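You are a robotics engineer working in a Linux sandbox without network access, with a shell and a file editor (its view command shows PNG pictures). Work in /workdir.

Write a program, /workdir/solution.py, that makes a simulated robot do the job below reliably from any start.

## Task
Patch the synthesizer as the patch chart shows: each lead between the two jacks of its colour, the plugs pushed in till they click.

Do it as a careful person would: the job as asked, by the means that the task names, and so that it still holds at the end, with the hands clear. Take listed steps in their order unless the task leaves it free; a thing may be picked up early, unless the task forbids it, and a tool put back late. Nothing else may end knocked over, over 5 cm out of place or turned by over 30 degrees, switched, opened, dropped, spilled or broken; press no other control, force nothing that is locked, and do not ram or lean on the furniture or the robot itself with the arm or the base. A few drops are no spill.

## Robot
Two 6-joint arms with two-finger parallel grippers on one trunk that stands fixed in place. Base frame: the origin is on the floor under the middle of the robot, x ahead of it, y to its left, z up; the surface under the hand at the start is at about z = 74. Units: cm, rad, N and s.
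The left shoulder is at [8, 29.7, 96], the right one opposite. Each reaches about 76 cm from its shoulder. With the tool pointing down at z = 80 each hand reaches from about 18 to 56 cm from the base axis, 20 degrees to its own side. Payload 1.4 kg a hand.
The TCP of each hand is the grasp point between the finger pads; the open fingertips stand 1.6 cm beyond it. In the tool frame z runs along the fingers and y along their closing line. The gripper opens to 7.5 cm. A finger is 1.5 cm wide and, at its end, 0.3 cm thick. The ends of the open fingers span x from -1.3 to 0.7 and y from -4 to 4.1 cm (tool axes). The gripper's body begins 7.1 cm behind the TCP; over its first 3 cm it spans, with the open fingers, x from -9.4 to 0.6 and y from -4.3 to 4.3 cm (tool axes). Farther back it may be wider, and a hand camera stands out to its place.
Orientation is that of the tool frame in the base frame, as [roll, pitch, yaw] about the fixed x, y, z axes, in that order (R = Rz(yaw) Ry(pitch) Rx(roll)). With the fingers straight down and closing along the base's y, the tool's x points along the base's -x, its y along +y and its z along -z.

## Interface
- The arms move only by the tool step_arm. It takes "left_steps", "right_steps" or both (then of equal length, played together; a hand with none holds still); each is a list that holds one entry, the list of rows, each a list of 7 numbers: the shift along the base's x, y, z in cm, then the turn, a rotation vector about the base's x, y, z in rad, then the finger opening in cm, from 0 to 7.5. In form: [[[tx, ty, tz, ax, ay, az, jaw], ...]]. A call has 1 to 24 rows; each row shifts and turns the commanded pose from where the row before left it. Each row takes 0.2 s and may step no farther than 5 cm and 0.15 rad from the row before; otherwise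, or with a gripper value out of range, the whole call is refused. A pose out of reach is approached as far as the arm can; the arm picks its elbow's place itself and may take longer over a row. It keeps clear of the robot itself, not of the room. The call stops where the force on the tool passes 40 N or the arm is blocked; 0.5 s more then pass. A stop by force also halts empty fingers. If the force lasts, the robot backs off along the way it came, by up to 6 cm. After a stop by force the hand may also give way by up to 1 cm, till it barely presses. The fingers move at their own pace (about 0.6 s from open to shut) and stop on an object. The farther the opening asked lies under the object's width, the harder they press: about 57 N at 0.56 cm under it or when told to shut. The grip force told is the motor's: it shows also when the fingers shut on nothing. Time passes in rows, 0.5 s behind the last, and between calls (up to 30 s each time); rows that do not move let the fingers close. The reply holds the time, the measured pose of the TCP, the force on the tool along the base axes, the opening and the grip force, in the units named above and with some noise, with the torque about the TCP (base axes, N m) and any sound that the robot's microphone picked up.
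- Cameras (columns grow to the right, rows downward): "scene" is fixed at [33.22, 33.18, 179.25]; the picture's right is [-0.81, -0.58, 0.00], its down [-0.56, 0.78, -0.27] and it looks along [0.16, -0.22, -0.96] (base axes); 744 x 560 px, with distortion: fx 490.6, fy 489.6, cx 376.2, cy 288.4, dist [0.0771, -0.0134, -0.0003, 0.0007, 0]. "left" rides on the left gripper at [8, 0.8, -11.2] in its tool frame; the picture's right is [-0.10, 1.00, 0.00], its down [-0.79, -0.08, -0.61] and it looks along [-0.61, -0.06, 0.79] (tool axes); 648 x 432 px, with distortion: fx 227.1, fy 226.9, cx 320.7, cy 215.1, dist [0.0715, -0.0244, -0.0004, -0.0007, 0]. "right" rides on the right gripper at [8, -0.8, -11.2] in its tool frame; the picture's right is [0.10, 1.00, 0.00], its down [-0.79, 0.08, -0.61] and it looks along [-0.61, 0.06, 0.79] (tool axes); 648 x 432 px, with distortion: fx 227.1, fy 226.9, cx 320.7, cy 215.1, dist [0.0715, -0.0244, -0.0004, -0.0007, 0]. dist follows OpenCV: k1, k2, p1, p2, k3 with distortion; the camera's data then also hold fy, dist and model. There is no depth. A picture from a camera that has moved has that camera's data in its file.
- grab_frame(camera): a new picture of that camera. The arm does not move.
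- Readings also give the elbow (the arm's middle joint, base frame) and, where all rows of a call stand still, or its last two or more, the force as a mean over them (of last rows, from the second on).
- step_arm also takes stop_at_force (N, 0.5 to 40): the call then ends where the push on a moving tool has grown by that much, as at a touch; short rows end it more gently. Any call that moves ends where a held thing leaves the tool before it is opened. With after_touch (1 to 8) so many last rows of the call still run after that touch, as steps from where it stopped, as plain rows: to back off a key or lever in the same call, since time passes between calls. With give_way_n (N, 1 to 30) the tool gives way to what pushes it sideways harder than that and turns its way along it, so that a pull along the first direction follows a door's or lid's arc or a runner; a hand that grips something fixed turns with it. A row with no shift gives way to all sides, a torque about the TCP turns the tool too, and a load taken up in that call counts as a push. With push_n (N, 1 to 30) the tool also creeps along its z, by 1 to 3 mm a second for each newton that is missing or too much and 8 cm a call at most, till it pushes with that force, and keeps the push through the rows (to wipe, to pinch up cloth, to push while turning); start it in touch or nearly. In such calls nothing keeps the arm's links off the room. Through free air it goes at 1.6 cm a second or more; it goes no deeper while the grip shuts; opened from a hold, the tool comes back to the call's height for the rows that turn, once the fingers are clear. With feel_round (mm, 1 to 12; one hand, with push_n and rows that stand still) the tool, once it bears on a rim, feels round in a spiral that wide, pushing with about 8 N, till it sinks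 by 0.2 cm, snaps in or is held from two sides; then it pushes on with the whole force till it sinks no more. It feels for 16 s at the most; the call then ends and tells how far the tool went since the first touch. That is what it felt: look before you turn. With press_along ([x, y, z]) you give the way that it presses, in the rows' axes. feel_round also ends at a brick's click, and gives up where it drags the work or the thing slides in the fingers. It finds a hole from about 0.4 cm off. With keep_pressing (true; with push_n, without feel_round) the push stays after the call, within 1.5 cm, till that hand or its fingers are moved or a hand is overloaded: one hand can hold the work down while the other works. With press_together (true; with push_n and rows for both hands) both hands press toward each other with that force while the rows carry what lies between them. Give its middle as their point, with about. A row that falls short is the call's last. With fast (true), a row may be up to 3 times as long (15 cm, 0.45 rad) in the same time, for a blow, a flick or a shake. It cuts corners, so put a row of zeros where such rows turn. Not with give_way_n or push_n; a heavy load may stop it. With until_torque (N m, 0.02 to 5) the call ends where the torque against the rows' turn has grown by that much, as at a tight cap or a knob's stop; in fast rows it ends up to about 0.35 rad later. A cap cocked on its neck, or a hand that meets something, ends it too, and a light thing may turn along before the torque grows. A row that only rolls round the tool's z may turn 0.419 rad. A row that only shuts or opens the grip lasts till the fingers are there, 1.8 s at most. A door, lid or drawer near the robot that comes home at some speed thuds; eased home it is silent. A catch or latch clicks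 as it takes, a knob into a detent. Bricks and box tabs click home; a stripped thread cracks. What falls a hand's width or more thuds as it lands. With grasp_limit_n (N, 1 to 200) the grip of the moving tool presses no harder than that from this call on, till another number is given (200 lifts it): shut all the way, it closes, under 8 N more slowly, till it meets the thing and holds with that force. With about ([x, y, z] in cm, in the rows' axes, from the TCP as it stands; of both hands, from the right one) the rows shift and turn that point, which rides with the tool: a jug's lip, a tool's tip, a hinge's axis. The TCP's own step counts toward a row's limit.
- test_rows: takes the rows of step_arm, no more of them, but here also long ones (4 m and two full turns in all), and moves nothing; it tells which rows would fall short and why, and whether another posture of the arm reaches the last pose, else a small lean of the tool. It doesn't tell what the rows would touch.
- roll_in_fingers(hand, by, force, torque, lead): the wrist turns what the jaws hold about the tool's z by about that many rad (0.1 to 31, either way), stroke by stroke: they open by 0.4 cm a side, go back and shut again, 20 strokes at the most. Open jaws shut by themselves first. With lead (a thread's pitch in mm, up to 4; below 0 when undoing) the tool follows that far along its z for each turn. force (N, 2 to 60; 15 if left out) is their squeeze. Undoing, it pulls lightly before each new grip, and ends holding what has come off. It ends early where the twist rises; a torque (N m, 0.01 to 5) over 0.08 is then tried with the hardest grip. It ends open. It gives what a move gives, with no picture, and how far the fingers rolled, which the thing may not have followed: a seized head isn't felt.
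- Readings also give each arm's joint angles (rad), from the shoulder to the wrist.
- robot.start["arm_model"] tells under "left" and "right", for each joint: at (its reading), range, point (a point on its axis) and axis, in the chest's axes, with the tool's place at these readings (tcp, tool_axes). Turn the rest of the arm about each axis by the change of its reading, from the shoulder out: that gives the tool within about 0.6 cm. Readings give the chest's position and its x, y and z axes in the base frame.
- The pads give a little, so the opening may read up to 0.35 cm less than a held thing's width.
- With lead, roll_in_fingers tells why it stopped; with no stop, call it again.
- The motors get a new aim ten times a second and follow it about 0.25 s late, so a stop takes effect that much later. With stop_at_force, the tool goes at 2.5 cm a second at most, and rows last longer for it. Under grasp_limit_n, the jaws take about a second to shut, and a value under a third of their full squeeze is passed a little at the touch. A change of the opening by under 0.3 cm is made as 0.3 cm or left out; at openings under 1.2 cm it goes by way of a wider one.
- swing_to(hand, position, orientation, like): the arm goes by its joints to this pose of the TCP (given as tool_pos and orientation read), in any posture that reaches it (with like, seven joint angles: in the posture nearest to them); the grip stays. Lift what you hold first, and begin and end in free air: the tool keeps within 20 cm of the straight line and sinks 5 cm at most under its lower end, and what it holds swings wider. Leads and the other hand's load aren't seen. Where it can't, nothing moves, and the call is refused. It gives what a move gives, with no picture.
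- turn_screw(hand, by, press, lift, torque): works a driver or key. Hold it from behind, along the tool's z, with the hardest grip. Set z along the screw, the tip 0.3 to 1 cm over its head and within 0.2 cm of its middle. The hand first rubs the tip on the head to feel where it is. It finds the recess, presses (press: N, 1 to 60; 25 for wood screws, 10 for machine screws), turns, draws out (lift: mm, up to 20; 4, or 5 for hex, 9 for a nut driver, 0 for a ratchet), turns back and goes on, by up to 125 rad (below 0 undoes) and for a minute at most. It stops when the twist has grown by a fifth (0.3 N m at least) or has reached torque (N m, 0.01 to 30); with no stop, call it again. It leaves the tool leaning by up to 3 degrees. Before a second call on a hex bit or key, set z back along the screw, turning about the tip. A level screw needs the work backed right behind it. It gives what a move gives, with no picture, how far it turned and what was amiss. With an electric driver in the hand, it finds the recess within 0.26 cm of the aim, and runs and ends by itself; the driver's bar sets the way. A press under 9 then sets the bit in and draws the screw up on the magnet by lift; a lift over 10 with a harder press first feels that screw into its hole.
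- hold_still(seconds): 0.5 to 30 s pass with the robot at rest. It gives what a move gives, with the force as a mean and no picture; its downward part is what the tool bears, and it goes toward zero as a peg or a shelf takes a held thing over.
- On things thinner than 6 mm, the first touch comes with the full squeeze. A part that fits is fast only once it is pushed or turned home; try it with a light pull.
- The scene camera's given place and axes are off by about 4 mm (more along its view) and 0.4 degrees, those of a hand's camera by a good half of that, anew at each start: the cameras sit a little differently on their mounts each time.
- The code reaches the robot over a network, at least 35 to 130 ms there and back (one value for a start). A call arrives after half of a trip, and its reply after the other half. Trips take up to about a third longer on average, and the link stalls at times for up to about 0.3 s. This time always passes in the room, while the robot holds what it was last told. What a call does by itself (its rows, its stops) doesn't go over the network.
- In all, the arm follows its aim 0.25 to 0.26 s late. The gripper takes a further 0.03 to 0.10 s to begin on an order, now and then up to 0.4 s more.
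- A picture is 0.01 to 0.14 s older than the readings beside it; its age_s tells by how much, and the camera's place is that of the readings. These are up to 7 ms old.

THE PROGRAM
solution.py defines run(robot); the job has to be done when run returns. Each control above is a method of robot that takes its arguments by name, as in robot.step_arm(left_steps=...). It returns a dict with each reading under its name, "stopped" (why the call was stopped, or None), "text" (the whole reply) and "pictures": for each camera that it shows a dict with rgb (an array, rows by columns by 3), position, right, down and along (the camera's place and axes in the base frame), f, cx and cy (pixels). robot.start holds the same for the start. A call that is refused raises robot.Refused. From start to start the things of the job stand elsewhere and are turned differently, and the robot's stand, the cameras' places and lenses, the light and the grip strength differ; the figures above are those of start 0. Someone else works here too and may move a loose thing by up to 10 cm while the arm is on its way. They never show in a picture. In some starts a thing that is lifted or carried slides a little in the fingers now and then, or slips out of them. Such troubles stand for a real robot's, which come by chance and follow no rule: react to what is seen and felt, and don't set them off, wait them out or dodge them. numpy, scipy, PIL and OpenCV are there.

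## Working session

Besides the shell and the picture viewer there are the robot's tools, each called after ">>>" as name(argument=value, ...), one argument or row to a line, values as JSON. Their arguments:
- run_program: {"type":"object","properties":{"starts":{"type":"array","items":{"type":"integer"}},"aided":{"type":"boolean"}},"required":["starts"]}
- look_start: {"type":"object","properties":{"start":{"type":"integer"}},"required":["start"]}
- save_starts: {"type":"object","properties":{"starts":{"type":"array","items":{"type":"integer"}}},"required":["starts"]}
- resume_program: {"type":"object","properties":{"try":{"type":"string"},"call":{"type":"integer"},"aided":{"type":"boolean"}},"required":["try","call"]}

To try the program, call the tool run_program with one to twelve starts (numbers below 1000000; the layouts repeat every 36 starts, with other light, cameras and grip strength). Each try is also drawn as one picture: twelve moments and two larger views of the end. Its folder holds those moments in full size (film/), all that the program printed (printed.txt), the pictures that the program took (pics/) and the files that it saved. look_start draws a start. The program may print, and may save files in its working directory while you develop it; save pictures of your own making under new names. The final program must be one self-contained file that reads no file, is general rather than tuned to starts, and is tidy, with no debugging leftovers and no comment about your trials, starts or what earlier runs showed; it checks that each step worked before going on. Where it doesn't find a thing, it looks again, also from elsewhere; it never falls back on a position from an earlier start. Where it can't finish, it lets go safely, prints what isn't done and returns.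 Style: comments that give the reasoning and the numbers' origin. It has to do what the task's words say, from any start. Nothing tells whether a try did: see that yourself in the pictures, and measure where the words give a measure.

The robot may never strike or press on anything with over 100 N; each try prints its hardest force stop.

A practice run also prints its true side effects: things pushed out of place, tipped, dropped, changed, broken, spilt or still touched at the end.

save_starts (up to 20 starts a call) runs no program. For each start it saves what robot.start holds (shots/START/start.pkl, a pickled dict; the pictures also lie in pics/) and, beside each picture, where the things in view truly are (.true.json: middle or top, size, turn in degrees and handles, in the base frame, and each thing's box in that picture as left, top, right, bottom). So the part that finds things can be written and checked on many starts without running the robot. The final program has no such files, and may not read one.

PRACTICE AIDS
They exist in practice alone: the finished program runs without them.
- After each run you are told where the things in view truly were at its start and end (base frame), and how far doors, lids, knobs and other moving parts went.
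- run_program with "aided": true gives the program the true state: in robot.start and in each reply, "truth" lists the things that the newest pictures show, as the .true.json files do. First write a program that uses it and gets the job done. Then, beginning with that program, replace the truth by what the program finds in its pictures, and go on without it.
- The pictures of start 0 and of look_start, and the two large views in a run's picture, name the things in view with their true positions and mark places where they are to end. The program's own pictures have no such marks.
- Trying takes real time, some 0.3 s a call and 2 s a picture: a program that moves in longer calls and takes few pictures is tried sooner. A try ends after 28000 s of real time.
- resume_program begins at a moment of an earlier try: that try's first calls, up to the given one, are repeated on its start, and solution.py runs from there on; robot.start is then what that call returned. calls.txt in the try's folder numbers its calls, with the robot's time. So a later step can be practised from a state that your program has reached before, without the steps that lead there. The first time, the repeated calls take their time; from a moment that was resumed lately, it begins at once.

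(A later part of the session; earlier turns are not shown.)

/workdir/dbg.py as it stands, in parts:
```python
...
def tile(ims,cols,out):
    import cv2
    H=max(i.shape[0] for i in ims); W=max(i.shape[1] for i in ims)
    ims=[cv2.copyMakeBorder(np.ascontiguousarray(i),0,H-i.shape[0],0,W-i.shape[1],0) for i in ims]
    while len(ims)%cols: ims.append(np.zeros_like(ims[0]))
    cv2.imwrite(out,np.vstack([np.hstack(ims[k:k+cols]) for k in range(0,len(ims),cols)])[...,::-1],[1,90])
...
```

```bash
cd /workdir && sed -n 271,520p src/h_*.py; cat dbg.py ev.sh pp.py zz.py
```

```text
        """Corrects the held plug's place across the camera's line of sight, where it shows clearly."""
        guess = hand.plug.under(view.tool)
        plug, rating = fit_plug([HeldSight(view, colour, guess.middle, (0, 6.2))], guess,
                                doubts([0.3, 0.12, 0], [0, 0, 0], ray_axes(view, guess.middle)), 500)
        trace([view], [(plug, rating)], guess)
        log('slide', round(rating, 2), (plug.middle - guess.middle) @ view.tool.R)
        if rating > HELD:
            hand.plug = plug.under(view.tool.inverse())

    def inspect(self, hand, colour, spot):
        """Shows the held plug to the other hand's camera, above the spot, and fits it to both views."""
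        rig, helper = self.rig, self.other(hand)
        place = np.array([max(spot[0], 39), spot[1], PANEL_Z + 23])
        pose = handover(hand, helper, place, hand.plug, pin_grip())[0]
        rig.go({hand: pose, helper: beside(helper, spot, 103)})
        plug = hand.plug.under(pose)
        heading = np.arctan2(plug.way[1], plug.way[0]) + SIDE[hand.name] * rad(100)
        rig.go({helper: facing(helper, plug.tip, 24, heading)})
        views, guess, axes = [rig.look(hand), rig.look(helper)], hand.plug.under(hand.pose), hand.pose.R
        plug, rating = fit_plug([HeldSight(view, colour, guess.middle, (0, 3.8)) for view in views], guess,
                                doubts([0.5, 0.1, 0.5], [0.2, 0.02, 0.2], axes, axes))
        trace(views, [(plug, rating)] * len(views), guess)
        log('inspected', round(rating, 2), hand.pose.local(plug.tip), hand.plug.tip, plug.way @ axes, hand.plug.way)
        if made_out(colour, rating):
            hand.plug = flat(plug.under(hand.pose.inverse()))
        self.follow_slide(hand, colour, views[0])
        rig.go({helper: beside(helper, spot, 103)})

    # ------------------------------------------------------------ plugging in

    def panel_view(self, hand):
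        """A picture of the hand's camera, its pose set right by the jacks in view."""
        view = self.rig.look(hand)
        seen = fit_panel(view, self.panel, (0.5, 0.02))
        if seen:
            hand.drift = seen[0].pose * view.pose.inverse()
        log('drift', len(seen[1]) if seen else 'no panel', hand.drift.at(hand.pose.p) - hand.pose.p)
        view = view.moved(hand.drift * view.pose)
        view.tool = hand.drift * view.tool
        return view

    def push(self, hand):
        """Pushes the plug down, and harder as long as it sinks. True once it has clicked."""
        top = hand.pose.p[2]
        for force in (10, 20, 28, 30):
            before = hand.pose.p[2]
            self.rig.press(hand, force, 7)
            log('push', force, round(top - hand.pose.p[2], 2))
            if 'snap' in self.rig.heard:
                return True
            self.check_holds()
            if self.rig.stopped or force > 10 and before - hand.pose.p[2] < 0.3 and top - hand.pose.p[2] < 1.5:
                break
        return False

    def push_anew(self, hand, tip):
        """A plug that is well in stands by itself. If it goes no farther, the fingertips have met
        the panel or a cable, or it is wedged askew: the fingers take it anew and higher up."""
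        rig = self.rig
        standing = by_tip(hand.drift.inverse().at(tip), -UP)
        rig.press(hand, 1, 4)
        rig.grip(hand, 2.2)
        pose = hand.pose.shifted(0.6 * UP)
        rig.go({hand: pose}, speed=3)
        rig.settle(hand, pose, 0.15)
        hand.plug = flat(standing.under(hand.pose.inverse()))
        rig.grip(hand, 0)
        self.check_holds()
        rig.press(hand, 28, 12)
        log('pushed again', rig.heard)
        return 'snap' in rig.heard

    def peck(self, hand, colour, spot):
        """Sets the tip down on the jack till it goes in. True once it has clicked.
        Each descent is long and straight, as friction makes the tip wander where a joint turns back."""
        rig, outward = self.rig, rot_z(bearing(hand.name, spot))
        overshoot = outward @ [0.1, 0, 0]    # the arm yields outward as it bears on the panel
        hand.drift = SAME
        for offset in PECKS:
            target = spot + outward @ [*offset, 0]
            rig.go({hand: upright(hand, hand.plug, hand.drift.inverse().at(target + 4 * UP))}, speed=10)
            for height in (2, 0.5):
                view = self.panel_view(hand)
                if height == 2:
                    self.follow_slide(hand, colour, view)
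                error = target - overshoot + height * UP - view.tool.at(hand.plug.tip)
                rig.go({hand: hand.aim.shifted(error)}, speed=5)
            if self.push(hand):
                log('PECK snap', offset, ((hand.drift * hand.pose).at(hand.plug.tip) - spot) @ outward)
                return True
            view = self.panel_view(hand)
            tip = view.tool.at(hand.plug.tip)
            depth = spot[2] - tip[2]
            log('PECK', offset, (tip - spot) @ outward, 'last error', error @ outward)
            if depth > 1.2:
                if self.push_anew(hand, spot - depth * UP):
                    return True
                continue
            # The tip lies on the panel, which tells what the camera can't: its place along the line of sight.
            overshoot += 0.6 * (tip - target) * [1, 1, 0]
            ray = tip - view.pose.p
            hand.plug = Plug(hand.plug.middle + ray * depth / ray[2] @ view.tool.R, hand.plug.way)
        return False

    def insert(self, hand, colour):
        rig, helper = self.rig, self.other(hand)
        jack = max((jack for jack in self.patch[colour] if jack not in self.seated),
                   key=lambda jack: norm(self.spot(jack) - shoulder(hand.name)))
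        spot, heading = self.spot(jack), bearing(hand.name, self.spot(jack))
        if hand.pose.p[2] > 115:
            rig.go({hand: Pose(spot + 45 * UP - 4 * level(heading), tool(heading, rad(80))), helper: beside(helper, spot, 113)})
            rig.go({hand: placed(tool(heading, rad(50)), hand.plug.tip, spot + 17 * UP), helper: beside(helper, spot, 103)})
        elif self.doubted:
            self.inspect(hand, colour, spot)
        aside = beside(helper, spot, 96) if helper.hold else beside(helper, spot + 12 * SIDE[helper.name] * Y, 106)
        rig.go({hand: upright(hand, hand.plug, spot + 9 * UP), helper: aside})
        self.doubted = True
        if not self.peck(hand, colour, spot):
            raise Trouble(f'the plug does not click into {jack_name(jack)}')
        self.seated[jack], self.doubted = colour, False
        rig.press(hand, 1, 4)
        self.release(hand, 2.8)
        rig.go({hand: hand.aim.shifted(7 * UP)}, speed=10)

    def unplug(self, colour):
        """Draws a lead's first plug again: its second one can be caught only while it hangs."""
        rig, hand = self.rig, self.inserters(colour)[0]
        jack = next(jack for jack in self.patch[colour] if jack in self.seated)
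        grip, spot = barrel_grip(self.lean_for(hand, colour)), self.spot(jack) - PIN_LENGTH * UP
        park(rig, self.other(hand))
        hand.jaw, hand.plug = 3, grip
        rig.go({hand: upright(hand, grip, spot + 20 * UP)}, straight=False, bows={hand: 8 * UP})
        rig.go({hand: upright(hand, grip, spot + 6 * UP)})
        hand.drift = SAME
        self.panel_view(hand)
        pose = upright(hand, grip, hand.drift.inverse().at(spot))
        rig.go({hand: pose}, speed=5)
        rig.settle(hand, pose, 0.15)
        rig.grip(hand, 0)
        if not between(hand.width, ON_BARREL):
            self.release(hand, 3)
            raise Trouble('the fingers missed the barrel')
        hand.hold = 'barrel'
        del self.seated[jack]
        rig.go({hand: hand.aim.shifted(7 * UP)}, speed=3)

    # ------------------------------------------------------------ one lead

    def step(self, colour):
        """Does what comes next for this lead, going by what the hands hold."""
        self.check_holds()
        holds = {hand.hold: hand for hand in self.hands}
        busy = [hand for hand in self.hands if hand.hold]
        first_in = any(jack in self.seated for jack in self.patch[colour])
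        inserters = self.inserters(colour)
        if not busy:
            (self.unplug if first_in else self.pick)(colour)
        elif 'barrel' in holds and (first_in or 'pin' in holds):
            self.insert(holds['barrel'], colour)
        elif len(busy) == 2:
            self.let_go(holds.get('across') or inserters[0], colour)
        elif 'pin' in holds and (first_in or holds[None] in inserters):
            self.take(holds[None], colour)
        else:
            self.catch(busy[0], colour)

    def recover(self):
        """Finds out what the hands still hold and takes them clear of the work."""
        rig = self.rig
        rig.wait(1)
        for hand in self.hands:
            if not (hand.hold and hand.width > ON_PIN[0]):
                self.release(hand, max(hand.jaw, 3))
            pose = hand.pose.shifted(np.clip(93 - hand.pose.p[2], 0, 9) * UP)
            if hand.pose.p[2] < 92 and hand.leeway(pose) > 0.02:
                rig.move({hand: pose}, speed=8)

    def patch_lead(self, colour):
        self.troubles = 0
        while not all(jack in self.seated for jack in self.patch[colour]):
            try:
                mark(self, colour)
                self.step(colour)
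            except Trouble as trouble:
                print(f'{colour} lead: {trouble}')
                self.troubles += 1
                if self.troubles > 4:
                    raise
                self.recover()

    # ------------------------------------------------------------ the whole patch

    def put_down(self):
        """Lays what the hands hold on the table beside the synthesizer, or on it if the lead is too short."""
        rig = self.rig
        for hand in sorted(self.hands, key=lambda hand: hand.pose.p[2]):
            if not hand.hold:
                continue
            spot = self.panel.at([2, SIDE[hand.name] * (HALF + 7), TABLE - PANEL_Z])
            pose = upright(hand, Plug(hand.plug.middle, [0.2, 0, 1]), spot + 2 * UP)
            rig.move({hand: pose.shifted(12 * UP)})
            rig.move({hand: pose}, speed=5, stop_at_force=15)
            self.release(hand, 4)
            rig.move({hand: hand.aim.shifted(12 * UP)})

    def open_leads(self):
        """Near rows first: the hand leans toward the robot, over the plugs that are already in."""
        left = [colour for colour, jacks in self.patch.items() if not all(jack in self.seated for jack in jacks)]
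        return sorted(left, key=lambda colour: -sum(row for _, row in self.patch[colour]))

    def prepare(self):
        for last in (False, False, True):
            try:
                self.panel = survey(self.rig)
                self.patch = self.read_patch()
                return
            except Trouble as trouble:
                if last:
                    raise
                print(f'{trouble}; looking again')

    def patch_all(self):
        for _ in range(3):
            for colour in self.open_leads():
                try:
                    self.patch_lead(colour)
                except Trouble:
                    self.recover()
                    self.put_down()


def run(robot):
    job = Job(Rig(robot))
    try:
        job.prepare()
        job.patch_all()
    except (Trouble, robot.Refused) as trouble:
        print(f'stopped: {trouble}')
    park(job.rig)
    if not job.patch:
        print('not done: no lead is patched')
    for colour in job.open_leads():
        print(f'not done: the {colour} lead,', ' to '.join(jack_name(jack) for jack in job.patch[colour]))
import sys,pickle,time,os
sys.path.insert(0,'/workdir')
import numpy as np
np.set_printoptions(precision=2,suppress=True,linewidth=170)
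class Wrap:
    """logs every call to log.txt"""
    def __init__(s,robot):
        s.r=robot; s.start=robot.start; s.Refused=robot.Refused; s.n=0; s.f=open('log.txt','w',buffering=1); s.truth=robot.start.get('truth'); s.t=0
        sys.stdout=s.f
    def __getattr__(s,name):
        def f(**kw):
            r=getattr(s.r,name)(**kw); s.n+=1
            if 'truth' in r: s.truth=r['truth']
            if 't' in r:
                s.t=r['t']
                ex={k[:40]:str(v)[:130] for k,v in r.items() if not any(k.endswith(e) for e in ['tool_pos','orientation','ft_force','wrist_torque','grip_width','grasp_force','joint angles','elbow',"tool's z of",'mean force']) and k not in ('text','t','pictures','truth','chest position','chest axes') and v is not None}
                hs=[h for h in ('left','right') if h+'_steps' in kw] or ['left','right']
                print(f"  #{s.n} {r['t']}",*[f"{h[0]}:{r[h+'_tool_pos']} F{r[h+'_ft_force']} w{r[h+'_grip_width']}" for h in hs],{k:v for k,v in kw.items() if 'steps' not in k} or '',ex or '')
            else: print(f'  #{s.n}',name,kw)
            return r
        return f
def say(*a): print(*a,file=sys.__stdout__); print(*a)
def save(obj,name): pickle.dump(obj,open(name,'wb'))
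def state(rig,robot,name,*more):
    save((robot.n,{n:{k:v for k,v in h.__dict__.items()} for n,h in rig.hands.items()},rig.scene_pose,more),name+'.pkl'); print('STATE',name,robot.n)
def restore(robot,f):
    import core
    n,hs,sp,more=pickle.load(open(f,'rb'))
    rig=object.__new__(core.Rig); rig.robot=robot; rig.scene_pose=sp; rig.hands={}; robot.n=n
    for k,d in hs.items(): h=object.__new__(core.Hand); h.__dict__=d; rig.hands[k]=h
    return (rig,)+more
def precal(rig,k):
    p,hs,rig.scene_pose=pickle.load(open(f'/workdir/cal{k}.pkl','rb'))
    for n,(o,m) in hs.items(): rig.hands[n].offsets,rig.hands[n].mount=o,m
    return p
def plugs(robot,colour):
    return sorted([np.array(t['centre']) for t in robot.truth if t['name']==colour+' plug'],key=lambda c:c[2])
def startno(): return int(os.getcwd().split('start')[-1])
def keep(view,name):
    import cv2
    save((view.pose,{k:v for k,v in view.picture.items()},getattr(view,'reading',None),getattr(getattr(view,'hand',None),'name',None)),name+'.view')
def getview(f):
    import core
    pose,pic,reading,hand=pickle.load(open(f,'rb')); v=core.View(pic,pose); v.reading=reading; v.handname=hand; return v
def tile(ims,cols,out):
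    import cv2
    H=max(i.shape[0] for i in ims); W=max(i.shape[1] for i in ims)
    ims=[cv2.copyMakeBorder(np.ascontiguousarray(i),0,H-i.shape[0],0,W-i.shape[1],0) for i in ims]
    while len(ims)%cols: ims.append(np.zeros_like(ims[0]))
    cv2.imwrite(out,np.vstack([np.hstack(ims[k:k+cols]) for k in range(0,len(ims),cols)])[...,::-1],[1,90])
def draw(im,view,plug,k=1,col=(0,255,255),off=(0,0)):
    import core,cv2
    s=object.__new__(core.Sight); s.view=view
    for u in (core.RIM@s.anchors(plug.middle[None],plug.way[None]))[0]:
        cv2.circle(im,tuple(int(round(x)) for x in ((u-off+.5)*k-.5)*16),8 if k<2 else 14,col,-1,cv2.LINE_AA,4)
def zoom(view,plugs,text='',half=50,k=3):
    import cv2
    c=np.clip(view.pixel(plugs[0].middle+plugs[0].way*0.9),half,np.array(view.rgb.shape[1::-1])-half).astype(int)-half
    im=cv2.resize(view.rgb[c[1]:c[1]+2*half,c[0]:c[0]+2*half],None,fx=k,fy=k,interpolation=cv2.INTER_CUBIC)
    for p,col in zip(plugs,[(0,255,255),(255,255,0),(255,0,0)]): draw(im,view,p,k,col,c)
    cv2.putText(im,text,(3,12),0,0.42,(255,255,0),1); return im
def loadpic(f):
    import json,cv2
    p=json.load(open(f[:-4]+'.json')); p['rgb']=cv2.imread(f)[...,::-1].copy(); return p
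ZOOMS=[]
def hook(robot):
    import core
    def trace(views,fits,guess):
        for v,(p,r) in zip(views,fits):
            ZOOMS.append(zoom(v,[p],f'#{robot.n} {v.hand.name[0] if v.hand else "s"} {r:.2f}',45,2.5))
            os.makedirs('z',exist_ok=True); import cv2; cv2.imwrite(f'z/{robot.n:04d}_{len(ZOOMS):03d}.jpg',ZOOMS[-1][...,::-1])
    core.trace=trace; core.mark=lambda job,c: dump(job,robot,c)
def dump(job,robot,name):
    r=job.rig.robot; job.rig.robot=None
    os.makedirs('st',exist_ok=True); save((robot.n,job),f'st/{robot.n}.pkl'); job.rig.robot=r; print('STATE',name,robot.n,[(h.name,h.hold) for h in job.hands],'t',robot.t,'real',round(time.time()-T0))
def undump(robot,f):
    n,job=pickle.load(open(f,'rb')); job.rig.robot=robot; robot.n=n; return job
T0=time.time()
def quick(robot,k):
    import core
    rig=core.Rig(robot); job=core.Job(rig); job.panel=precal(rig,k); job.chart=pickle.load(open(f'/workdir/data/{k}_chartpose.pkl','rb'))
    job.patch=dict(red=[(0,0),(1,2)],yellow=[(0,1),(3,0)],green=[(0,2),(2,2)],blue=[(1,1),(4,1)],pink=[(1,0),(2,0)],purple=[(2,1),(4,0)],orange=[(3,1),(5,2)],white=[(5,0),(4,2)])
    for n in rig.grey: rig.grey[n]=core.table_chroma(getview(f'/workdir/data/{k}_{n if n=="scene" else n+"0"}.view'),job.panel)
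    return job
#!/bin/bash
# events only
for d in "$@"; do echo -n "== ${d##*start}"
grep -E "^STATE|lead:|^PECK|^pushed|^caught|^inspected|stopped': '[^s]|force on|heard': '[^s]|out of reach|not done|^stopped|again" $d/log.txt | awk '/^STATE/{if($2!=c){printf "\n[%s #%s t%d] ",substr($2,1,3),$3,$(NF-2)}; c=$2; n=$3; next} /^caught/{if($2<0.45)printf "c%s ",$2; next} /^PECK snap/{printf "S "; next} /^PECK/{printf "p"; next} /^  #/{s=$0; sub(/.*(stopped|heard|out of reach)/,"",s); match($0,/(heard|stopped|out of reach).*/); printf "<%s %s> ",$1,substr($0,RSTART,70); next} {s=$0; gsub(/ +/," ",s); printf "<#%s %s> ",n,substr(s,1,70)}'; echo; done
# pictures taken at given call numbers: pp.py dir:n,n,n dir:n ...
import sys,glob,re,cv2
from dbg import tile
ims=[]
for a in sys.argv[1:]:
    if ':' not in a: continue
    d,ns=a.split(':'); d='runs/'+d.replace('.','_start')
    pics=[f for f in sorted(glob.glob(d+'/pics/*.png'),key=lambda f:int(f.split('/')[-1].split('_')[0])) if '/000_' not in f]
    calls=[int(l.split()[0]) for l in open(d+'/calls.txt') if 'grab_frame' in l]
    for n in ns.split(','):
        k=next((i for i,c in enumerate(calls) if c>=int(n)),len(calls)-1); im=cv2.imread(pics[k])[...,::-1].copy()
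        if 'scene' not in pics[k]: im=im[:330,100:540].copy()
        else: im=im[130:460,150:590].copy()
        cv2.putText(im,f'{a.split(":")[0]} #{calls[k]} {pics[k].split("_")[-1][0]}',(3,14),0,0.5,(255,255,0),1); ims.append(im)
tile(ims,min(4,len(ims)),'v/a.jpg')
# zoom files that belong to log lines starting with a word: zz.py word run.start ...
import sys,glob,cv2,re
from dbg import tile
ims=[]
for a in sys.argv[3:]:
    d='runs/'+a.replace('.','_start'); n=0; c=0
    for l in open(d+'/log.txt'):
        m=re.match(r'  #(\d+)',l)
        if m: n=int(m.group(1))
        if l.startswith(sys.argv[1]) and c<int(sys.argv[2]):
            f=sorted(glob.glob(f'{d}/z/{n:04d}_*')); c+=1
            if f:
                im=cv2.imread(f[-1])[...,::-1].copy(); cv2.putText(im,a+' '+re.sub(' +',' ',l[len(sys.argv[1])+5:].strip())[:22],(3,220),0,0.42,(255,255,0),1); ims.append(im)
tile(ims[:40],8,'/workdir/v/a.jpg')
```

```bash
cd /workdir && ls runs/ | tail -30 && ls runs/026_start0 runs/026_start0/film && ./ev.sh runs/026_start*
```

```text
024_start4
024_start5
024_start6
024_start7
024_start8
024_start9
025_start0
025_start1
025_start10
025_start11
025_start2
025_start3
025_start4
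025_start5
025_start6
025_start7
025_start8
025_start9
026_start0
026_start1
026_start10
026_start11
026_start2
026_start3
026_start4
026_start5
026_start6
026_start7
026_start8
026_start9
runs/026_start0:
calls.txt
film
film.png
log.txt
pics
printed.txt
solution.py
st
z

runs/026_start0/film:
00_0s.png
01_26s.png
02_52s.png
03_77s.png
04_101s.png
05_128s.png
06_170s.png
07_212s.png
08_262s.png
09_323s.png
10_401s.png
11_494s.png
== 0
[whi #0 t0] S <#62 heard': 'pop'}> pppppppp<#74 white lead: the plug does not click into FILTER OUT> <#142 inspected 0.98 [ 1.55 -0.44 5.03] [ 1.81 -0.02 4.49] [ 0.45 -0.07 0.89> pppppppp<#142 white lead: the plug does not click into FILTER OUT> <#215 inspected 0.98 [ 1.63 -0.44 4.91] [ 1.78 -0.02 4.48] [ 0.47 -0.06 0.88> pppppppp<#215 white lead: the plug does not click into FILTER OUT> <#288 inspected 0.99 [ 1.69 -0.38 4.82] [ 1.82 -0.02 4.44] [ 0.48 -0.04 0.87> pppppppp<#288 white lead: the plug does not click into FILTER OUT> <#361 inspected 0.98 [ 1.82 -0.38 4.89] [ 1.83 -0.01 4.48] [ 0.49 -0.04 0.87> pppppppp<#361 white lead: the plug does not click into FILTER OUT> 
== 1
[gre #0 t0] pp<#47 pushed again snap> p<#103 stopped': 'stopped in row 7 (right hand): the force on the tool passed> S 
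== 10
[whi #0 t0] pS <#75 heard': 'pop'}> pppppppp<#85 white lead: the plug does not click into FILTER OUT> <#153 inspected 0.98 [-2.3 -0.14 4.54] [ 1.72 -0. 4.99] [-0.65 -0.06 0.75] [> <#153 white lead: the right hand cannot reach [ 40. -17. 93.]> <#160 inspected 0.86 [-2.96 0.27 3.19] [-2.3 -0.03 4.56] [-0.96 -0.01 0.28] > <#160 white lead: the right hand cannot reach [ 41. -17. 92.]> <#167 inspected 0.9 [-3.14 0.05 2.56] [-3. 0.24 3.16] [-0.99 -0. 0.16] [-0.9> <#167 white lead: the right hand cannot reach [ 41. -17. 92.]> <#174 inspected 0.94 [-3.03 -0.25 2.54] [-3.14 0. 2.56] [-0.98 -0.04 0.17] [> <#174 white lead: the right hand cannot reach [ 41. -17. 92.]> 
== 11
[pin #0 t0] S <#63 pink lead: the offered plug is not to be seen> <#67 pink lead: the offered plug is not to be seen> <#71 pink lead: the offered plug is not to be seen> <#75 pink lead: the offered plug is not to be seen> <#79 pink lead: the offered plug is not to be seen> 
== 2
[whi #0 t0] S p<#68 pushed again > p<#68 pushed again > p<#68 pushed again > p<#68 pushed again > p<#68 pushed again > p<#68 white lead: a plug has slipped out of the fingers> <#175 heard': 'pop'}> <#175 white lead: the hanging plug is not to be seen> c0.0 <#189 white lead: the fingers missed the pin> <#207 white lead: the hanging plug is not to be seen> <#217 white lead: the hanging plug is not to be seen> 
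== 3
[red #0 t0] S <#82 heard': 'pop'}> pppppppp<#93 red lead: the plug does not click into OSC PITCH> <#161 inspected 1.01 [1.86 0.07 4.86] [1.96 0.02 4.22] [0.48 0. 0.88] [0.42 > pppppppp<#161 red lead: the plug does not click into OSC PITCH> <#234 inspected 1.07 [ 1.88 -0.16 4.7 ] [2.17 0.03 4.11] [ 0.48 -0. 0.88] [ > pppppppp<#234 red lead: the plug does not click into OSC PITCH> <#307 inspected 1.03 [1.97 0.03 4.74] [2.19 0.02 4.13] [ 0.51 -0.01 0.86] [ > pppppppp<#307 red lead: the plug does not click into OSC PITCH> <#380 inspected 0.99 [1.99 0.02 4.73] [2.28 0.02 4.03] [ 0.5 -0. 0.87] [ 0.5> pppppppp<#380 red lead: the plug does not click into OSC PITCH> 
== 4
[whi #0 t0] <#35 white lead: the fingers missed the pin> pS S 
== 5
[yel #0 t0] S S 
== 6
[whi #0 t0] p<#47 pushed again snap> <#69 heard': 'pop'}> pppppppp<#77 white lead: the plug does not click into FILTER OUT> <#145 inspected 1.08 [ 2.04 -0.63 4.6 ] [ 1.95 -0.03 4.35] [ 0.45 -0.12 0.88> pppppppp<#145 white lead: the plug does not click into FILTER OUT> <#218 inspected 1.07 [2.15 0.66 4.51] [ 2.2 -0.02 4.25] [0.48 0.16 0.86] [ 0> pppppppp<#218 white lead: the plug does not click into FILTER OUT> <#291 inspected 1.03 [ 2.11 -0.44 4.49] [ 2.31 -0.02 4.2 ] [ 0.46 -0.06 0.89> pppppppp<#291 white lead: the plug does not click into FILTER OUT> <#364 inspected 1.01 [ 2.26 -0.52 4.63] [ 2.2 -0.01 4.26] [ 0.52 -0.09 0.85]> pppppppp<#364 white lead: the plug does not click into FILTER OUT> 
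== 7
[blu #0 t0] S pS 
== 8
[ora #0 t0] ppS <#97 orange lead: the left hand cannot reach [56. -3. 98.]> <#101 orange lead: the left hand cannot reach [56. -3. 98.]> <#103 orange lead: the left hand cannot reach [56. -3. 98.]> <#105 orange lead: the left hand cannot reach [56. -3. 98.]> <#107 orange lead: the left hand cannot reach [56. -3. 98.]> 
== 9
[pur #0 t0] S p<#73 pushed again snap> 
```

View /workdir/start0/pics/000_scene.png

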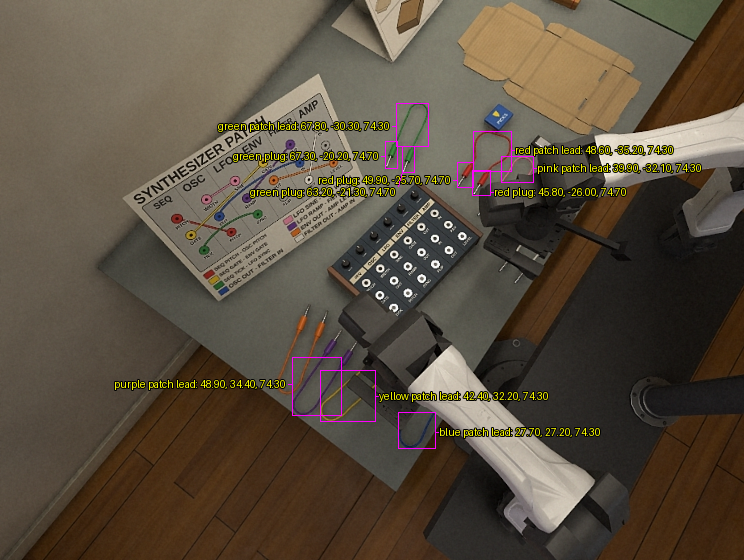

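```bash
cd /workdir && sed -n 1,125p runs/026_start0/log.txt | cut -c1-230
```

```text
STATE white 0 [('left', None), ('right', None)] t 0 real 0
  #1 4.6 l:[13.29, 50.87, 100.29] F[1.9, 1.8, 1.8] w7.49 r:[11.75, -50.89, 100.22] F[1.6, -0.6, 1.3] w7.49  
  #2 grab_frame {'camera': 'scene'}
lying white [(np.float64(1.02), array([ 25.32, -13.74,  74.7 ])), (np.float64(1.01), array([ 29.51, -13.99,  74.7 ])), (np.float64(0.74), array([ 87.39, -41.1 ,  74.7 ])), (np.float64(0.68), array([ 37.76, -42.24,  74.7 ]))]
  #3 10.8 r:[26.19, -13.55, 83.96] F[-0.4, 0.0, 1.4] w2.74  
  #4 grab_frame {'camera': 'right'}
lying white [(np.float64(0.99), array([ 25.09, -13.63,  74.7 ])), (np.float64(0.97), array([ 29.29, -13.96,  74.7 ])), (np.float64(0.38), array([ 20.44, -14.72,  74.7 ])), (np.float64(0.29), array([ 19.66, -18.63,  74.7 ]))]
  #5 12.7 r:[26.09, -13.56, 78.51] F[-0.5, -0.3, 1.9] w2.74  
  #6 13.5 r:[25.94, -13.38, 78.3] F[-1.6, -2.5, 1.9] w2.74  
  #7 14.9 r:[26.09, -13.21, 75.94] F[0.5, -0.7, 1.0] w2.74  
  #8 16.1 r:[26.13, -13.21, 75.88] F[-0.8, -1.5, 0.6] w1.25  
picked 1.25 [0.19 0.12 1.07]
  #9 17.1 r:[25.99, -13.25, 79.69] F[1.6, -0.4, -1.6] w1.25  
STATE white 9 [('left', None), ('right', 'across')] t 17.1 real 31
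  #10 21.1 r:[33.43, -6.83, 130.67] F[-1.1, -1.6, -4.3] w1.25  
  #11 25.5 l:[22.18, 21.89, 112.49] F[-0.2, 1.1, -1.6] w5.02 r:[37.93, -9.24, 140.06] F[0.4, 0.5, 1.4] w1.25  
  #12 29.7 l:[31.45, -3.78, 125.08] F[-1.7, 1.0, -2.7] w5.02 r:[42.4, -11.67, 149.3] F[2.4, 1.6, 6.1] w1.25  
  #13 grab_frame {'camera': 'left'}
  #14 32.2 l:[40.84, 4.49, 125.12] F[-3.1, 1.2, -3.6] w5.02  
  #15 grab_frame {'camera': 'left'}
locate 0.68 [ 46.22  -9.9  112.91] [ 0.05 -0.04 -1.  ]
  #16 34.8 l:[46.09, 0.28, 114.86] F[1.1, 0.1, 1.6] w5.02  
  #17 grab_frame {'camera': 'left'}
  #18 grab_frame {'camera': 'left'}
  #19 grab_frame {'camera': 'left'}
locate 1.03 [ 46.13  -9.67 112.91] [ 0.05 -0.04 -1.  ]
locate 1.03 [ 46.13  -9.67 112.91] [ 0.05 -0.04 -1.  ]
locate 1.03 [ 46.12  -9.62 112.91] [ 0.05 -0.04 -1.  ]
swing 0.032782214323176434
  #20 37.7 l:[40.6, -5.32, 114.76] F[-0.4, -0.2, 3.0] w5.02  
  #21 grab_frame {'camera': 'left'}
locate 0.95 [ 46.13  -9.65 113.02] [ 0.05 -0.02 -1.  ]
moved [-0.21  0.11 -0.16] lean 115.70842162665957
  #22 39.7 l:[45.28, -9.78, 114.98] F[-2.4, 3.4, 0.5] w5.02  
  #23 40.9 l:[45.3, -9.8, 114.88] F[0.6, 0.1, 0.6] w0.49  
caught 0.49
STATE white 23 [('left', 'pin'), ('right', 'across')] t 40.9 real 107
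  #24 45.1 l:[42.72, 0.22, 123.1] F[2.6, -1.9, -0.7] w0.49 r:[38.41, -6.62, 106.23] F[-2.1, -3.0, -0.3] w1.25  
  #25 46.3 r:[38.31, -6.77, 105.74] F[-2.0, -0.5, 1.1] w3.95  
  #26 47.5 r:[31.08, -12.16, 107.46] F[0.9, 1.6, 2.8] w3.95  
STATE white 26 [('left', 'pin'), ('right', None)] t 47.5 real 132
  #27 49.6 l:[42.7, 0.29, 123.41] F[0.7, -0.9, -1.3] w0.49 r:[31.01, -6.04, 130.6] F[-0.1, -2.7, -5.1] w3.34  
  #28 grab_frame {'camera': 'right'}
in holder 1.19 [-3.71 -0.22  1.33] [-3.93 -0.    1.57] [ 0.92 -0.   -0.38] [ 0.92  0.   -0.39]
  #29 51.5 r:[39.37, -6.31, 127.71] F[-2.5, 0.0, -3.8] w3.34  
  #30 grab_frame {'camera': 'right'}
in holder 1.09 [-3.59 -0.11  1.31] [-3.93 -0.    1.57] [ 0.92  0.01 -0.38] [ 0.92  0.   -0.39]
  #31 53.6 r:[41.53, -2.76, 124.82] F[-2.6, -2.8, -5.1] w3.34  
  #32 54.8 r:[41.51, -2.7, 124.86] F[-0.4, -0.8, -0.3] w1.25  
taken 1.25 [ 1.66 -0.    4.92] [ 0.42 -0.    0.91] [1.73 0.   4.89]
  #33 56.0 l:[42.71, 0.27, 123.58] F[0.8, 0.1, -0.3] w3.0  
  #34 57.4 l:[38.74, 7.26, 124.02] F[3.0, -0.6, 2.0] w3.0  
  #35 grab_frame {'camera': 'right'}
slide 0.57 [ 0.13 -0.31  0.11]
STATE white 35 [('left', None), ('right', 'barrel')] t 57.4 real 165
  #36 61.9 l:[31.5, -3.77, 125.19] F[-0.5, 1.9, -2.6] w5.02 r:[48.3, -8.52, 144.22] F[-3.5, -3.1, -8.6] w1.25  
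  #37 grab_frame {'camera': 'left'}
  #38 64.4 l:[40.78, 4.72, 124.91] F[-4.9, 0.5, -5.0] w5.02  
  #39 grab_frame {'camera': 'left'}
locate 0.84 [ 41.35 -10.81 115.54] [-0.73 -0.34 -0.59]
  #40 67.8 l:[41.06, -2.21, 111.85] F[-0.6, 0.2, 1.5] w5.02  
  #41 grab_frame {'camera': 'left'}
  #42 grab_frame {'camera': 'left'}
  #43 grab_frame {'camera': 'left'}
locate 0.64 [ 40.95 -10.65 115.54] [-0.73 -0.34 -0.59]
locate 0.64 [ 40.94 -10.65 115.54] [-0.73 -0.34 -0.59]
locate 0.63 [ 40.94 -10.65 115.54] [-0.73 -0.34 -0.59]
swing 0.005530699791682612
  #44 70.5 l:[37.33, -5.03, 118.19] F[0.3, -0.8, -1.6] w5.02  
  #45 grab_frame {'camera': 'left'}
locate 0.71 [ 41.12 -10.55 115.65] [-0.74 -0.33 -0.59]
moved [-0.15 -0.11 -0.32] lean 100.15409091691966
  #46 72.6 l:[40.54, -10.71, 117.83] F[-2.1, 3.4, -1.2] w5.02  
  #47 74.0 l:[40.54, -10.66, 117.8] F[0.0, -0.2, -0.5] w0.49  
caught 0.49
STATE white 47 [('left', 'pin'), ('right', 'barrel')] t 74.0 real 219
  #48 77.0 l:[42.84, 1.92, 114.45] F[-1.3, 1.1, 0.1] w0.49 r:[45.24, -12.63, 125.11] F[1.7, 1.5, 1.3] w1.25  
  #49 79.0 l:[42.86, 1.93, 104.48] F[1.8, -1.8, 1.9] w0.49 r:[46.89, -11.97, 101.5] F[2.5, 2.2, 1.5] w1.25  
  #50 80.6 l:[42.98, 1.97, 97.35] F[2.0, -1.8, 1.7] w0.49 r:[48.93, -10.85, 93.84] F[-4.8, -2.8, -2.1] w1.25  
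  #51 81.8 r:[48.96, -10.8, 88.85] F[0.2, -0.5, 1.6] w1.25  
  #52 grab_frame {'camera': 'right'}
drift 17 [-0.06 -0.08  0.1 ]
slide 0.6 [0.06 0.04 0.04]
  #53 83.2 r:[49.12, -11.0, 86.74] F[0.1, 0.6, 1.0] w1.25  
  #54 grab_frame {'camera': 'right'}
drift 18 [-0.1   0.15  0.07]
  #55 84.4 r:[48.99, -11.2, 85.18] F[-4.5, -1.6, 0.8] w1.25  
  #56 86.5 r:[49.21, -11.06, 82.72] F[1.3, 1.0, 4.2] w1.25 {'push_n': 10, 'press_along': [0, 0, -1]} 
push 10 2.47
  #57 88.5 r:[49.16, -11.08, 82.0] F[-3.4, -0.1, 20.2] w1.25 {'push_n': 20, 'press_along': [0, 0, -1]} 
push 20 3.19
  #58 90.5 r:[49.11, -11.12, 80.82] F[-9.1, -3.1, 28.4] w1.25 {'push_n': 28, 'press_along': [0, 0, -1]} {'heard': 'snap'}
push 28 4.37
PECK snap (0, 0) [ 0.04  0.02 -3.89]
  #59 92.0 r:[49.26, -11.05, 81.35] F[-5.6, -2.4, -1.0] w1.25 {'push_n': 1, 'press_along': [0, 0, -1]} 
  #60 93.2 r:[49.27, -11.05, 81.37] F[3.0, 0.8, 2.5] w2.74  
  #61 94.6 r:[48.9, -11.12, 87.91] F[-0.6, 0.3, -1.5] w2.74  
STATE white 61 [('left', 'pin'), ('right', None)] t 94.6 real 309
  #62 97.8 l:[50.68, -7.67, 98.96] F[-2.2, 1.5, 1.1] w0.49 r:[38.42, -12.69, 105.43] F[1.0, 1.0, 1.2] w3.34  {'heard': 'pop'}
  #63 grab_frame {'camera': 'right'}
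in holder 1.01 [-3.7   0.36  0.69] [-3.79  0.    1.93] [ 0.99  0.03 -0.15] [ 0.88  0.   -0.47]
  #64 99.5 l:[50.62, -8.19, 99.31] F[1.5, -1.5, 0.7] w0.49 r:[38.42, -12.69, 105.42] F[1.9, 0.7, 0.7] w3.34  
  #65 grab_frame {'camera': 'right'}
in holder 1.08 [-3.72  0.06  0.97] [-3.7   0.    0.69] [ 0.99  0.   -0.16] [ 0.99  0.   -0.15]
  #66 101.5 r:[46.6, -14.43, 103.34] F[-4.3, -0.3, 0.3] w3.34  
  #67 grab_frame {'camera': 'right'}
in holder 1.05 [-4.06 -0.25  0.79] [-3.7   0.    0.69] [ 0.99  0.   -0.15] [ 0.99  0.   -0.15]
  #68 103.3 r:[48.75, -11.33, 100.61] F[0.1, -0.8, 1.6] w3.34  
  #69 104.1 r:[48.94, -11.29, 100.53] F[-2.7, 0.7, 0.4] w3.34  
  #70 104.9 r:[48.89, -11.19, 100.57] F[1.6, -0.5, 0.0] w3.34  
  #71 106.1 r:[48.88, -11.14, 100.62] F[1.5, -0.5, 0.2] w1.25  
taken 1.25 [ 1.67 -0.    4.84] [ 0.42 -0.    0.91] [1.73 0.   4.89]
  #72 107.3 l:[50.68, -8.13, 99.39] F[1.4, -0.3, -1.5] w3.0  
  #73 108.7 l:[45.69, -2.01, 99.37] F[2.5, -2.1, -1.5] w3.0  
  #74 grab_frame {'camera': 'right'}
slide 0.56 [ 0.68 -0.37  0.49]
STATE white 74 [('left', None), ('right', 'barrel')] t 108.7 real 357
  #75 112.5 l:[34.93, 18.68, 106.96] F[-0.4, -0.4, -1.4] w3.0 r:[41.74, -5.49, 93.72] F[-2.1, -2.6, -0.3] w1.25  
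  #76 113.6 r:[41.81, -5.45, 88.69] F[0.5, -0.7, 1.2] w1.25  
  #77 grab_frame {'camera': 'right'}
drift no panel [0. 0. 0.]
slide 0.53 [0.51 0.13 0.34]
  #78 114.8 r:[41.75, -5.46, 86.67] F[0.0, 0.8, 1.1] w1.25  
  #79 grab_frame {'camera': 'right'}
drift no panel [0. 0. 0.]
```

```bash
cd /workdir && python3 - <<'E'
import cv2,glob
from dbg import tile
ims=[]
for k in (1,4,5,7,9,11):
    f=sorted(glob.glob(f'runs/026_start{k}/film/*.png'))[-1]
    im=cv2.imread(f)[...,::-1]; print(im.shape)
    ims.append(im)
tile(ims,3,'v/a.jpg')
E
```

```text
(400, 640, 3)
(400, 640, 3)
(400, 640, 3)
(400, 640, 3)
(400, 640, 3)
(400, 640, 3)
```

View /workdir/v/a.jpg

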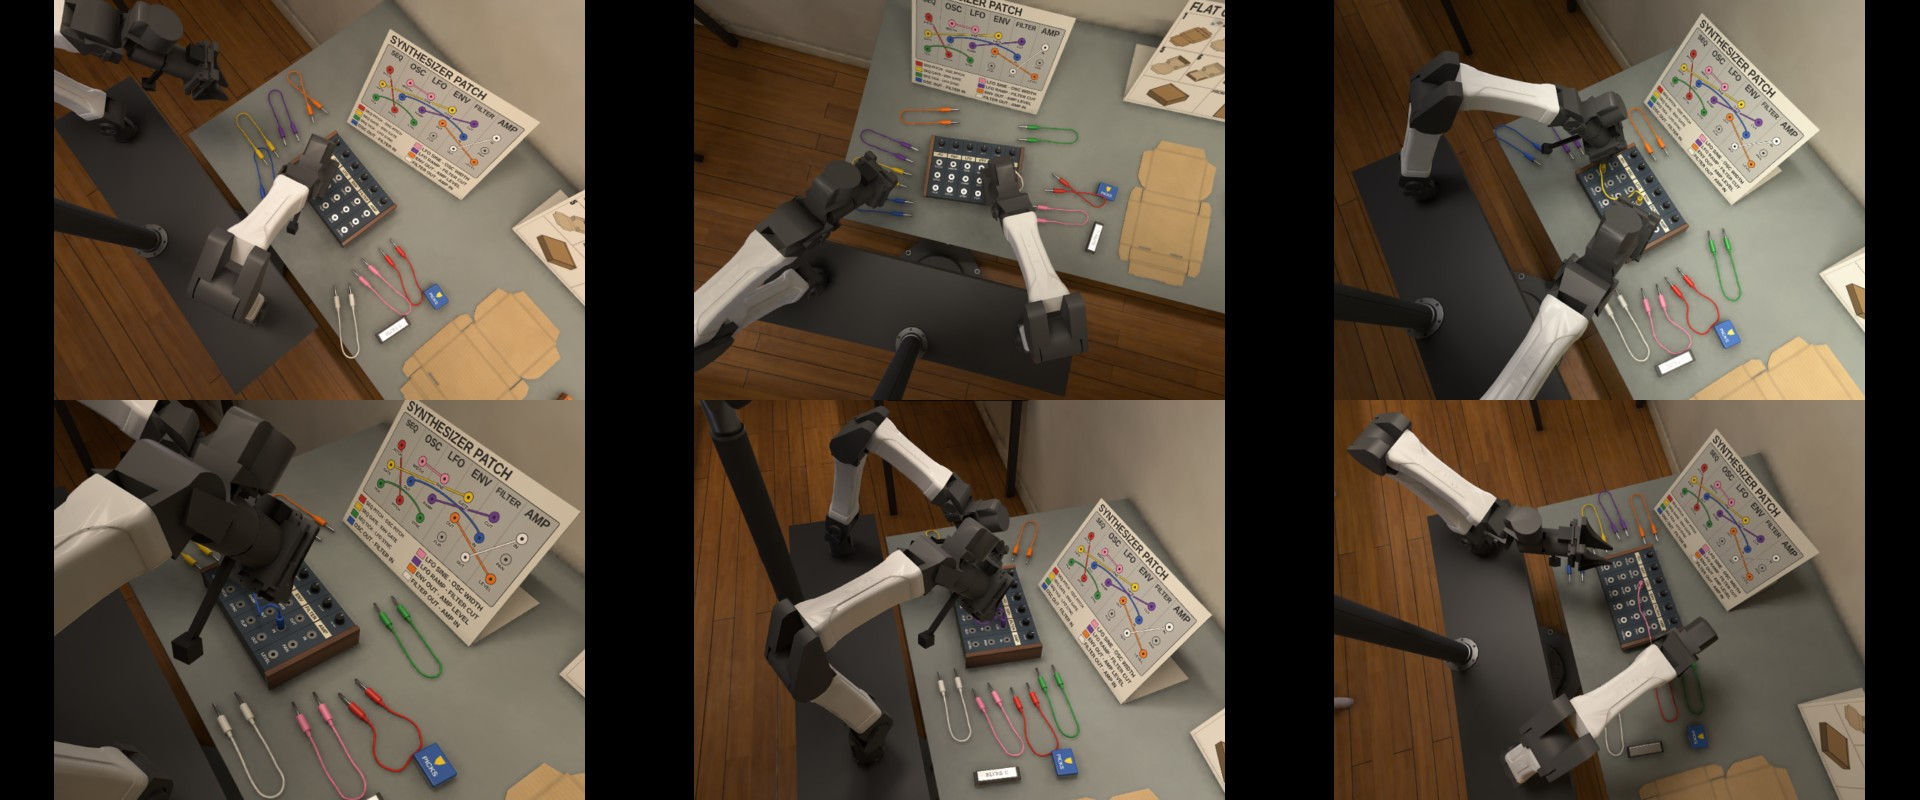

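```bash
cd /workdir && for k in 1 5 7 8 9 11 4; do echo "== $k"; grep -E "^slide|^PECK|^taken|^push|^in holder" runs/026_start$k/log.txt | head -42 | cut -c1-120 | sed 's/  */ /g' | awk '/^push /{printf "%s/%s ",$2,$3; next} {print}' ; done 2>&1 | head -150
```

```text
== 1
in holder 1.28 [-3.72 0.52 2.93] [-3.85 0. 1.84] [ 0.92 0.02 -0.38] [ 0.91 -0. -0.42]
in holder 1.19 [-4.19 0.03 2.84] [-3.85 0. 1.84] [ 0.93 0.06 -0.37] [ 0.91 -0. -0.42]
taken 1.26 [ 1.7 -0. 4.95] [ 0.42 -0. 0.91] [1.73 0. 4.89]
slide 0.91 [-0.13 0.08 -0.09]
slide 1.08 [ 0. 0.04 -0. ]
10/0.32 20/0.46 PECK (0, 0) [ 0.17 -0.03 0.27] last error [-0.13 0.03 -1.51]
slide 1.08 [-0.07 -0.01 -0.04]
10/1.73 20/2.17 28/2.75 30/2.86 PECK (0, 0) [ 0.1 0.01 -1.65] last error [-0.12 0.06 -1.62]
pushed again snap
in holder 1.26 [-3.52 0.47 2.06] [-4.08 0. 1.5 ] [ 0.93 0.04 -0.36] [ 0.95 0. -0.32]
in holder 1.16 [-3.96 0.07 1.94] [-4.08 0. 1.5 ] [ 0.92 0.04 -0.39] [ 0.95 0. -0.32]
taken 1.28 [1.68 0. 4.79] [ 0.42 -0. 0.91] [1.73 0. 4.89]
slide 0.8 [-0.14 0.13 -0.1 ]
slide 0.85 [-0.2 0.14 -0.15]
10/0.29 20/0.37 PECK (0, 0) [-0.08 0.03 0.21] last error [-0.03 0.01 -1.54]
slide 0.85 [-0. 0.01 -0. ]
10/2.04 20/2.44 28/3.27 PECK snap (0, 0) [-0.05 0.22 -2.83]
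== 5
in holder 1.23 [-3.26 -0.35 2.94] [-3.79 0. 1.98] [ 0.89 -0.02 -0.46] [ 0.89 -0. -0.46]
in holder 1.14 [-4.04 0.44 2.94] [-3.79 0. 1.98] [ 0.89 -0.04 -0.46] [ 0.89 -0. -0.46]
taken 1.27 [1.86 0. 4.83] [ 0.45 -0. 0.89] [1.9 0. 4.81]
slide 0.93 [ 0.21 -0.06 0.14]
slide 1.13 [-0.15 -0.03 -0.1 ]
10/2.43 20/4.21 PECK snap (0, 0) [ 0.02 0.04 -3.54]
in holder 1.24 [-4.03 -0.36 2.37] [-4.34 0. 0.89] [ 0.93 -0.01 -0.37] [ 0.98 0. -0.21]
in holder 1.16 [-4.57 0.17 2.04] [-4.34 0. 0.89] [ 0.93 -0.04 -0.36] [ 0.98 0. -0.21]
taken 1.27 [ 1.76 -0. 4.83] [ 0.45 -0. 0.89] [1.9 0. 4.81]
slide 0.94 [ 0.05 -0.09 0.03]
slide 1.04 [-0.09 -0. -0.06]
10/2.4 20/3.92 PECK snap (0, 0) [ 0.07 0.04 -3.4 ]
== 7
in holder 1.31 [-3.17 0.05 2.48] [-3.67 0. 2.03] [ 0.87 -0. -0.49] [ 0.86 -0. -0.51]
in holder 1.23 [-3.69 0.55 2.52] [-3.67 0. 2.03] [ 0.87 -0. -0.5 ] [ 0.86 -0. -0.51]
taken 1.27 [1.65 0. 4.83] [0.42 0. 0.91] [1.73 0. 4.89]
slide 0.81 [-0.15 0.11 -0.09]
slide 0.77 [-0.07 0.15 -0.03]
10/1.86 20/3.66 PECK snap (0, 0) [-0.07 -0.13 -3.27]
in holder 1.31 [-3.32 -0.1 2.75] [-3.99 0. 1.68] [ 0.87 -0. -0.49] [ 0.91 0. -0.41]
in holder 1.21 [-3.39 -0.09 2.76] [-3.99 0. 1.68] [ 0.85 0.06 -0.53] [ 0.91 0. -0.41]
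taken 1.27 [1.61 0. 4.84] [ 0.42 -0. 0.91] [1.73 0. 4.89]
slide 0.88 [-0.02 0.05 -0.01]
slide 0.97 [-0.1 0.05 -0.06]
10/0.42 20/0.47 PECK (0, 0) [-0.12 0.22 0.22] last error [-0.07 -0.22 -1.5 ]
slide 0.97 [0.03 0.01 0.02]
10/1.63 20/1.78 28/3.82 PECK snap (0, 0) [ 0.15 0.07 -3.36]
== 8
in holder 1.32 [-4.08 -0.07 1.04] [-4.23 0. 0.09] [ 1. 0.01 -0.01] [ 1. -0. -0.06]
in holder 1.23 [-4.74 -0.71 0.41] [-4.23 0. 0.09] [ 1. 0.02 -0.01] [ 1. -0. -0.06]
taken 1.25 [1.75 0. 4.85] [0.42 0. 0.91] [1.73 0. 4.89]
slide 0.98 [-0.06 -0.1 -0.04]
slide 1.09 [-0.01 0.03 -0.01]
10/0.36 20/0.5 PECK (0, 0) [-0.06 0.02 0.28] last error [-0.07 -0.18 -1.66]
slide 1.11 [-0.03 0.06 -0.03]
10/0.65 20/0.77 PECK (0, 0) [0.28 0.07 0.03] last error [-0.01 0.08 -1.82]
slide 1.11 [0.03 0.02 0.02]
10/1.77 20/3.54 PECK snap (-0.2, 0) [-0.05 0.01 -2.98]
in holder 1.25 [-1.05 -0.08 4.58] [-4.11 -0. 1.9 ] [ 0.27 0.06 -0.96] [ 0.9 0. -0.44]
== 9
in holder 1.29 [-3.55 -0.15 2.31] [-3.94 0. 2.04] [ 0.89 -0.01 -0.46] [ 0.88 -0. -0.47]
in holder 1.22 [-3.98 0.24 2.3 ] [-3.94 0. 2.04] [ 0.89 -0.03 -0.45] [ 0.88 -0. -0.47]
taken 1.27 [1.76 0. 4.82] [0.42 0. 0.91] [1.73 0. 4.89]
slide 0.86 [-0.23 -0.05 -0.16]
slide 1.02 [ 0.15 -0.03 0.1 ]
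10/2.1 20/3.91 PECK snap (0, 0) [ 0. -0.03 -3.31]
in holder 1.3 [-4.07 -0.31 2.3 ] [-4.27 -0. 0.81] [ 0.94 -0.01 -0.33] [ 0.98 -0. -0.2 ]
in holder 1.21 [-4.63 0.2 1.96] [-4.27 -0. 0.81] [ 0.94 -0.04 -0.33] [ 0.98 -0. -0.2 ]
taken 1.27 [1.65 0. 4.87] [0.42 0. 0.91] [1.73 0. 4.89]
slide 0.81 [-0.17 -0.14 -0.12]
slide 0.94 [-0.09 -0.14 -0.06]
10/2.13 20/2.65 28/3.31 30/3.96 PECK (0, 0) [ 0.28 -0.09 -2.8 ] last error [ 0.2 -0. -1.53]
pushed again snap
== 11
in holder 1.17 [-3.62 -0. 2.22] [-3.94 -0. 1.53] [ 0.93 -0.01 -0.36] [ 0.92 0. -0.39]
in holder 1.09 [-3.99 0.38 2.12] [-3.94 -0. 1.53] [ 0.93 -0.02 -0.37] [ 0.92 0. -0.39]
taken 1.25 [1.64 0. 4.88] [ 0.42 -0. 0.91] [1.73 0. 4.89]
slide 1.06 [ 0.14 -0.05 0.09]
slide 1.01 [0.07 0. 0.05]
10/1.71 20/2.87 28/4.16 PECK snap (0, 0) [-0.03 -0.09 -3.44]
in holder 0.47 [-2.31 0.92 3.67] [-4.28 0. 0.08] [ 0.73 -0.01 -0.68] [ 1. -0. -0.02]
in holder 0.49 [-2.22 0.88 3.88] [-4.28 0. 0.08] [ 0.72 -0.01 -0.7 ] [ 1. -0. -0.02]
in holder 0.49 [-2.25 0.9 3.85] [-4.28 0. 0.08] [ 0.72 -0.02 -0.69] [ 1. -0. -0.02]
in holder 0.47 [-2.42 0.96 3.48] [-4.28 0. 0.08] [ 0.74 -0.02 -0.67] [ 1. -0. -0.02]
in holder 0.47 [-2.43 0.97 3.5 ] [-4.28 0. 0.08] [ 0.74 -0.01 -0.67] [ 1. -0. -0.02]
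== 4
in holder 1.22 [-3.44 -0.22 2.26] [-3.74 -0. 2.19] [ 0.89 -0. -0.46] [ 0.87 0. -0.5 ]
in holder 1.11 [-3.76 -0.43 2.33] [-3.74 -0. 2.19] [ 0.88 -0.04 -0.48] [ 0.87 0. -0.5 ]
taken 1.26 [1.77 0. 4.89] [0.42 0. 0.91] [1.73 0. 4.89]
slide 0.55 [-0.07 -0.01 -0.04]
slide 0.65 [0.16 0.01 0.11]
10/0.4 20/0.54 PECK (0, 0) [0.4 0.03 0.15] last error [ 0.03 -0. -1.54]
slide 0.68 [0.04 0.03 0.02]
10/2.02 20/3.67 PECK snap (0, 0) [-0.05 -0.04 -3.21]
in holder 1.2 [-3.09 0.07 2.43] [-3.89 -0. 2.2 ] [ 0.92 0.01 -0.4 ] [ 0.87 0. -0.49]
in holder 1.14 [-3.12 -0.4 2.33] [-3.89 -0. 2.2 ] [ 0.91 -0.01 -0.42] [ 0.87 0. -0.49]
taken 1.29 [ 1.8 -0. 4.8] [ 0.43 -0. 0.9 ] [1.73 0. 4.89]
slide 0.73 [0.41 0.33 0.26]
slide 0.48 [-0.28 -0.14 -0.18]
10/0.98 20/2.12 28/4.23 PECK snap (0, 0) [-0.44 -0.06 -3.71]
```

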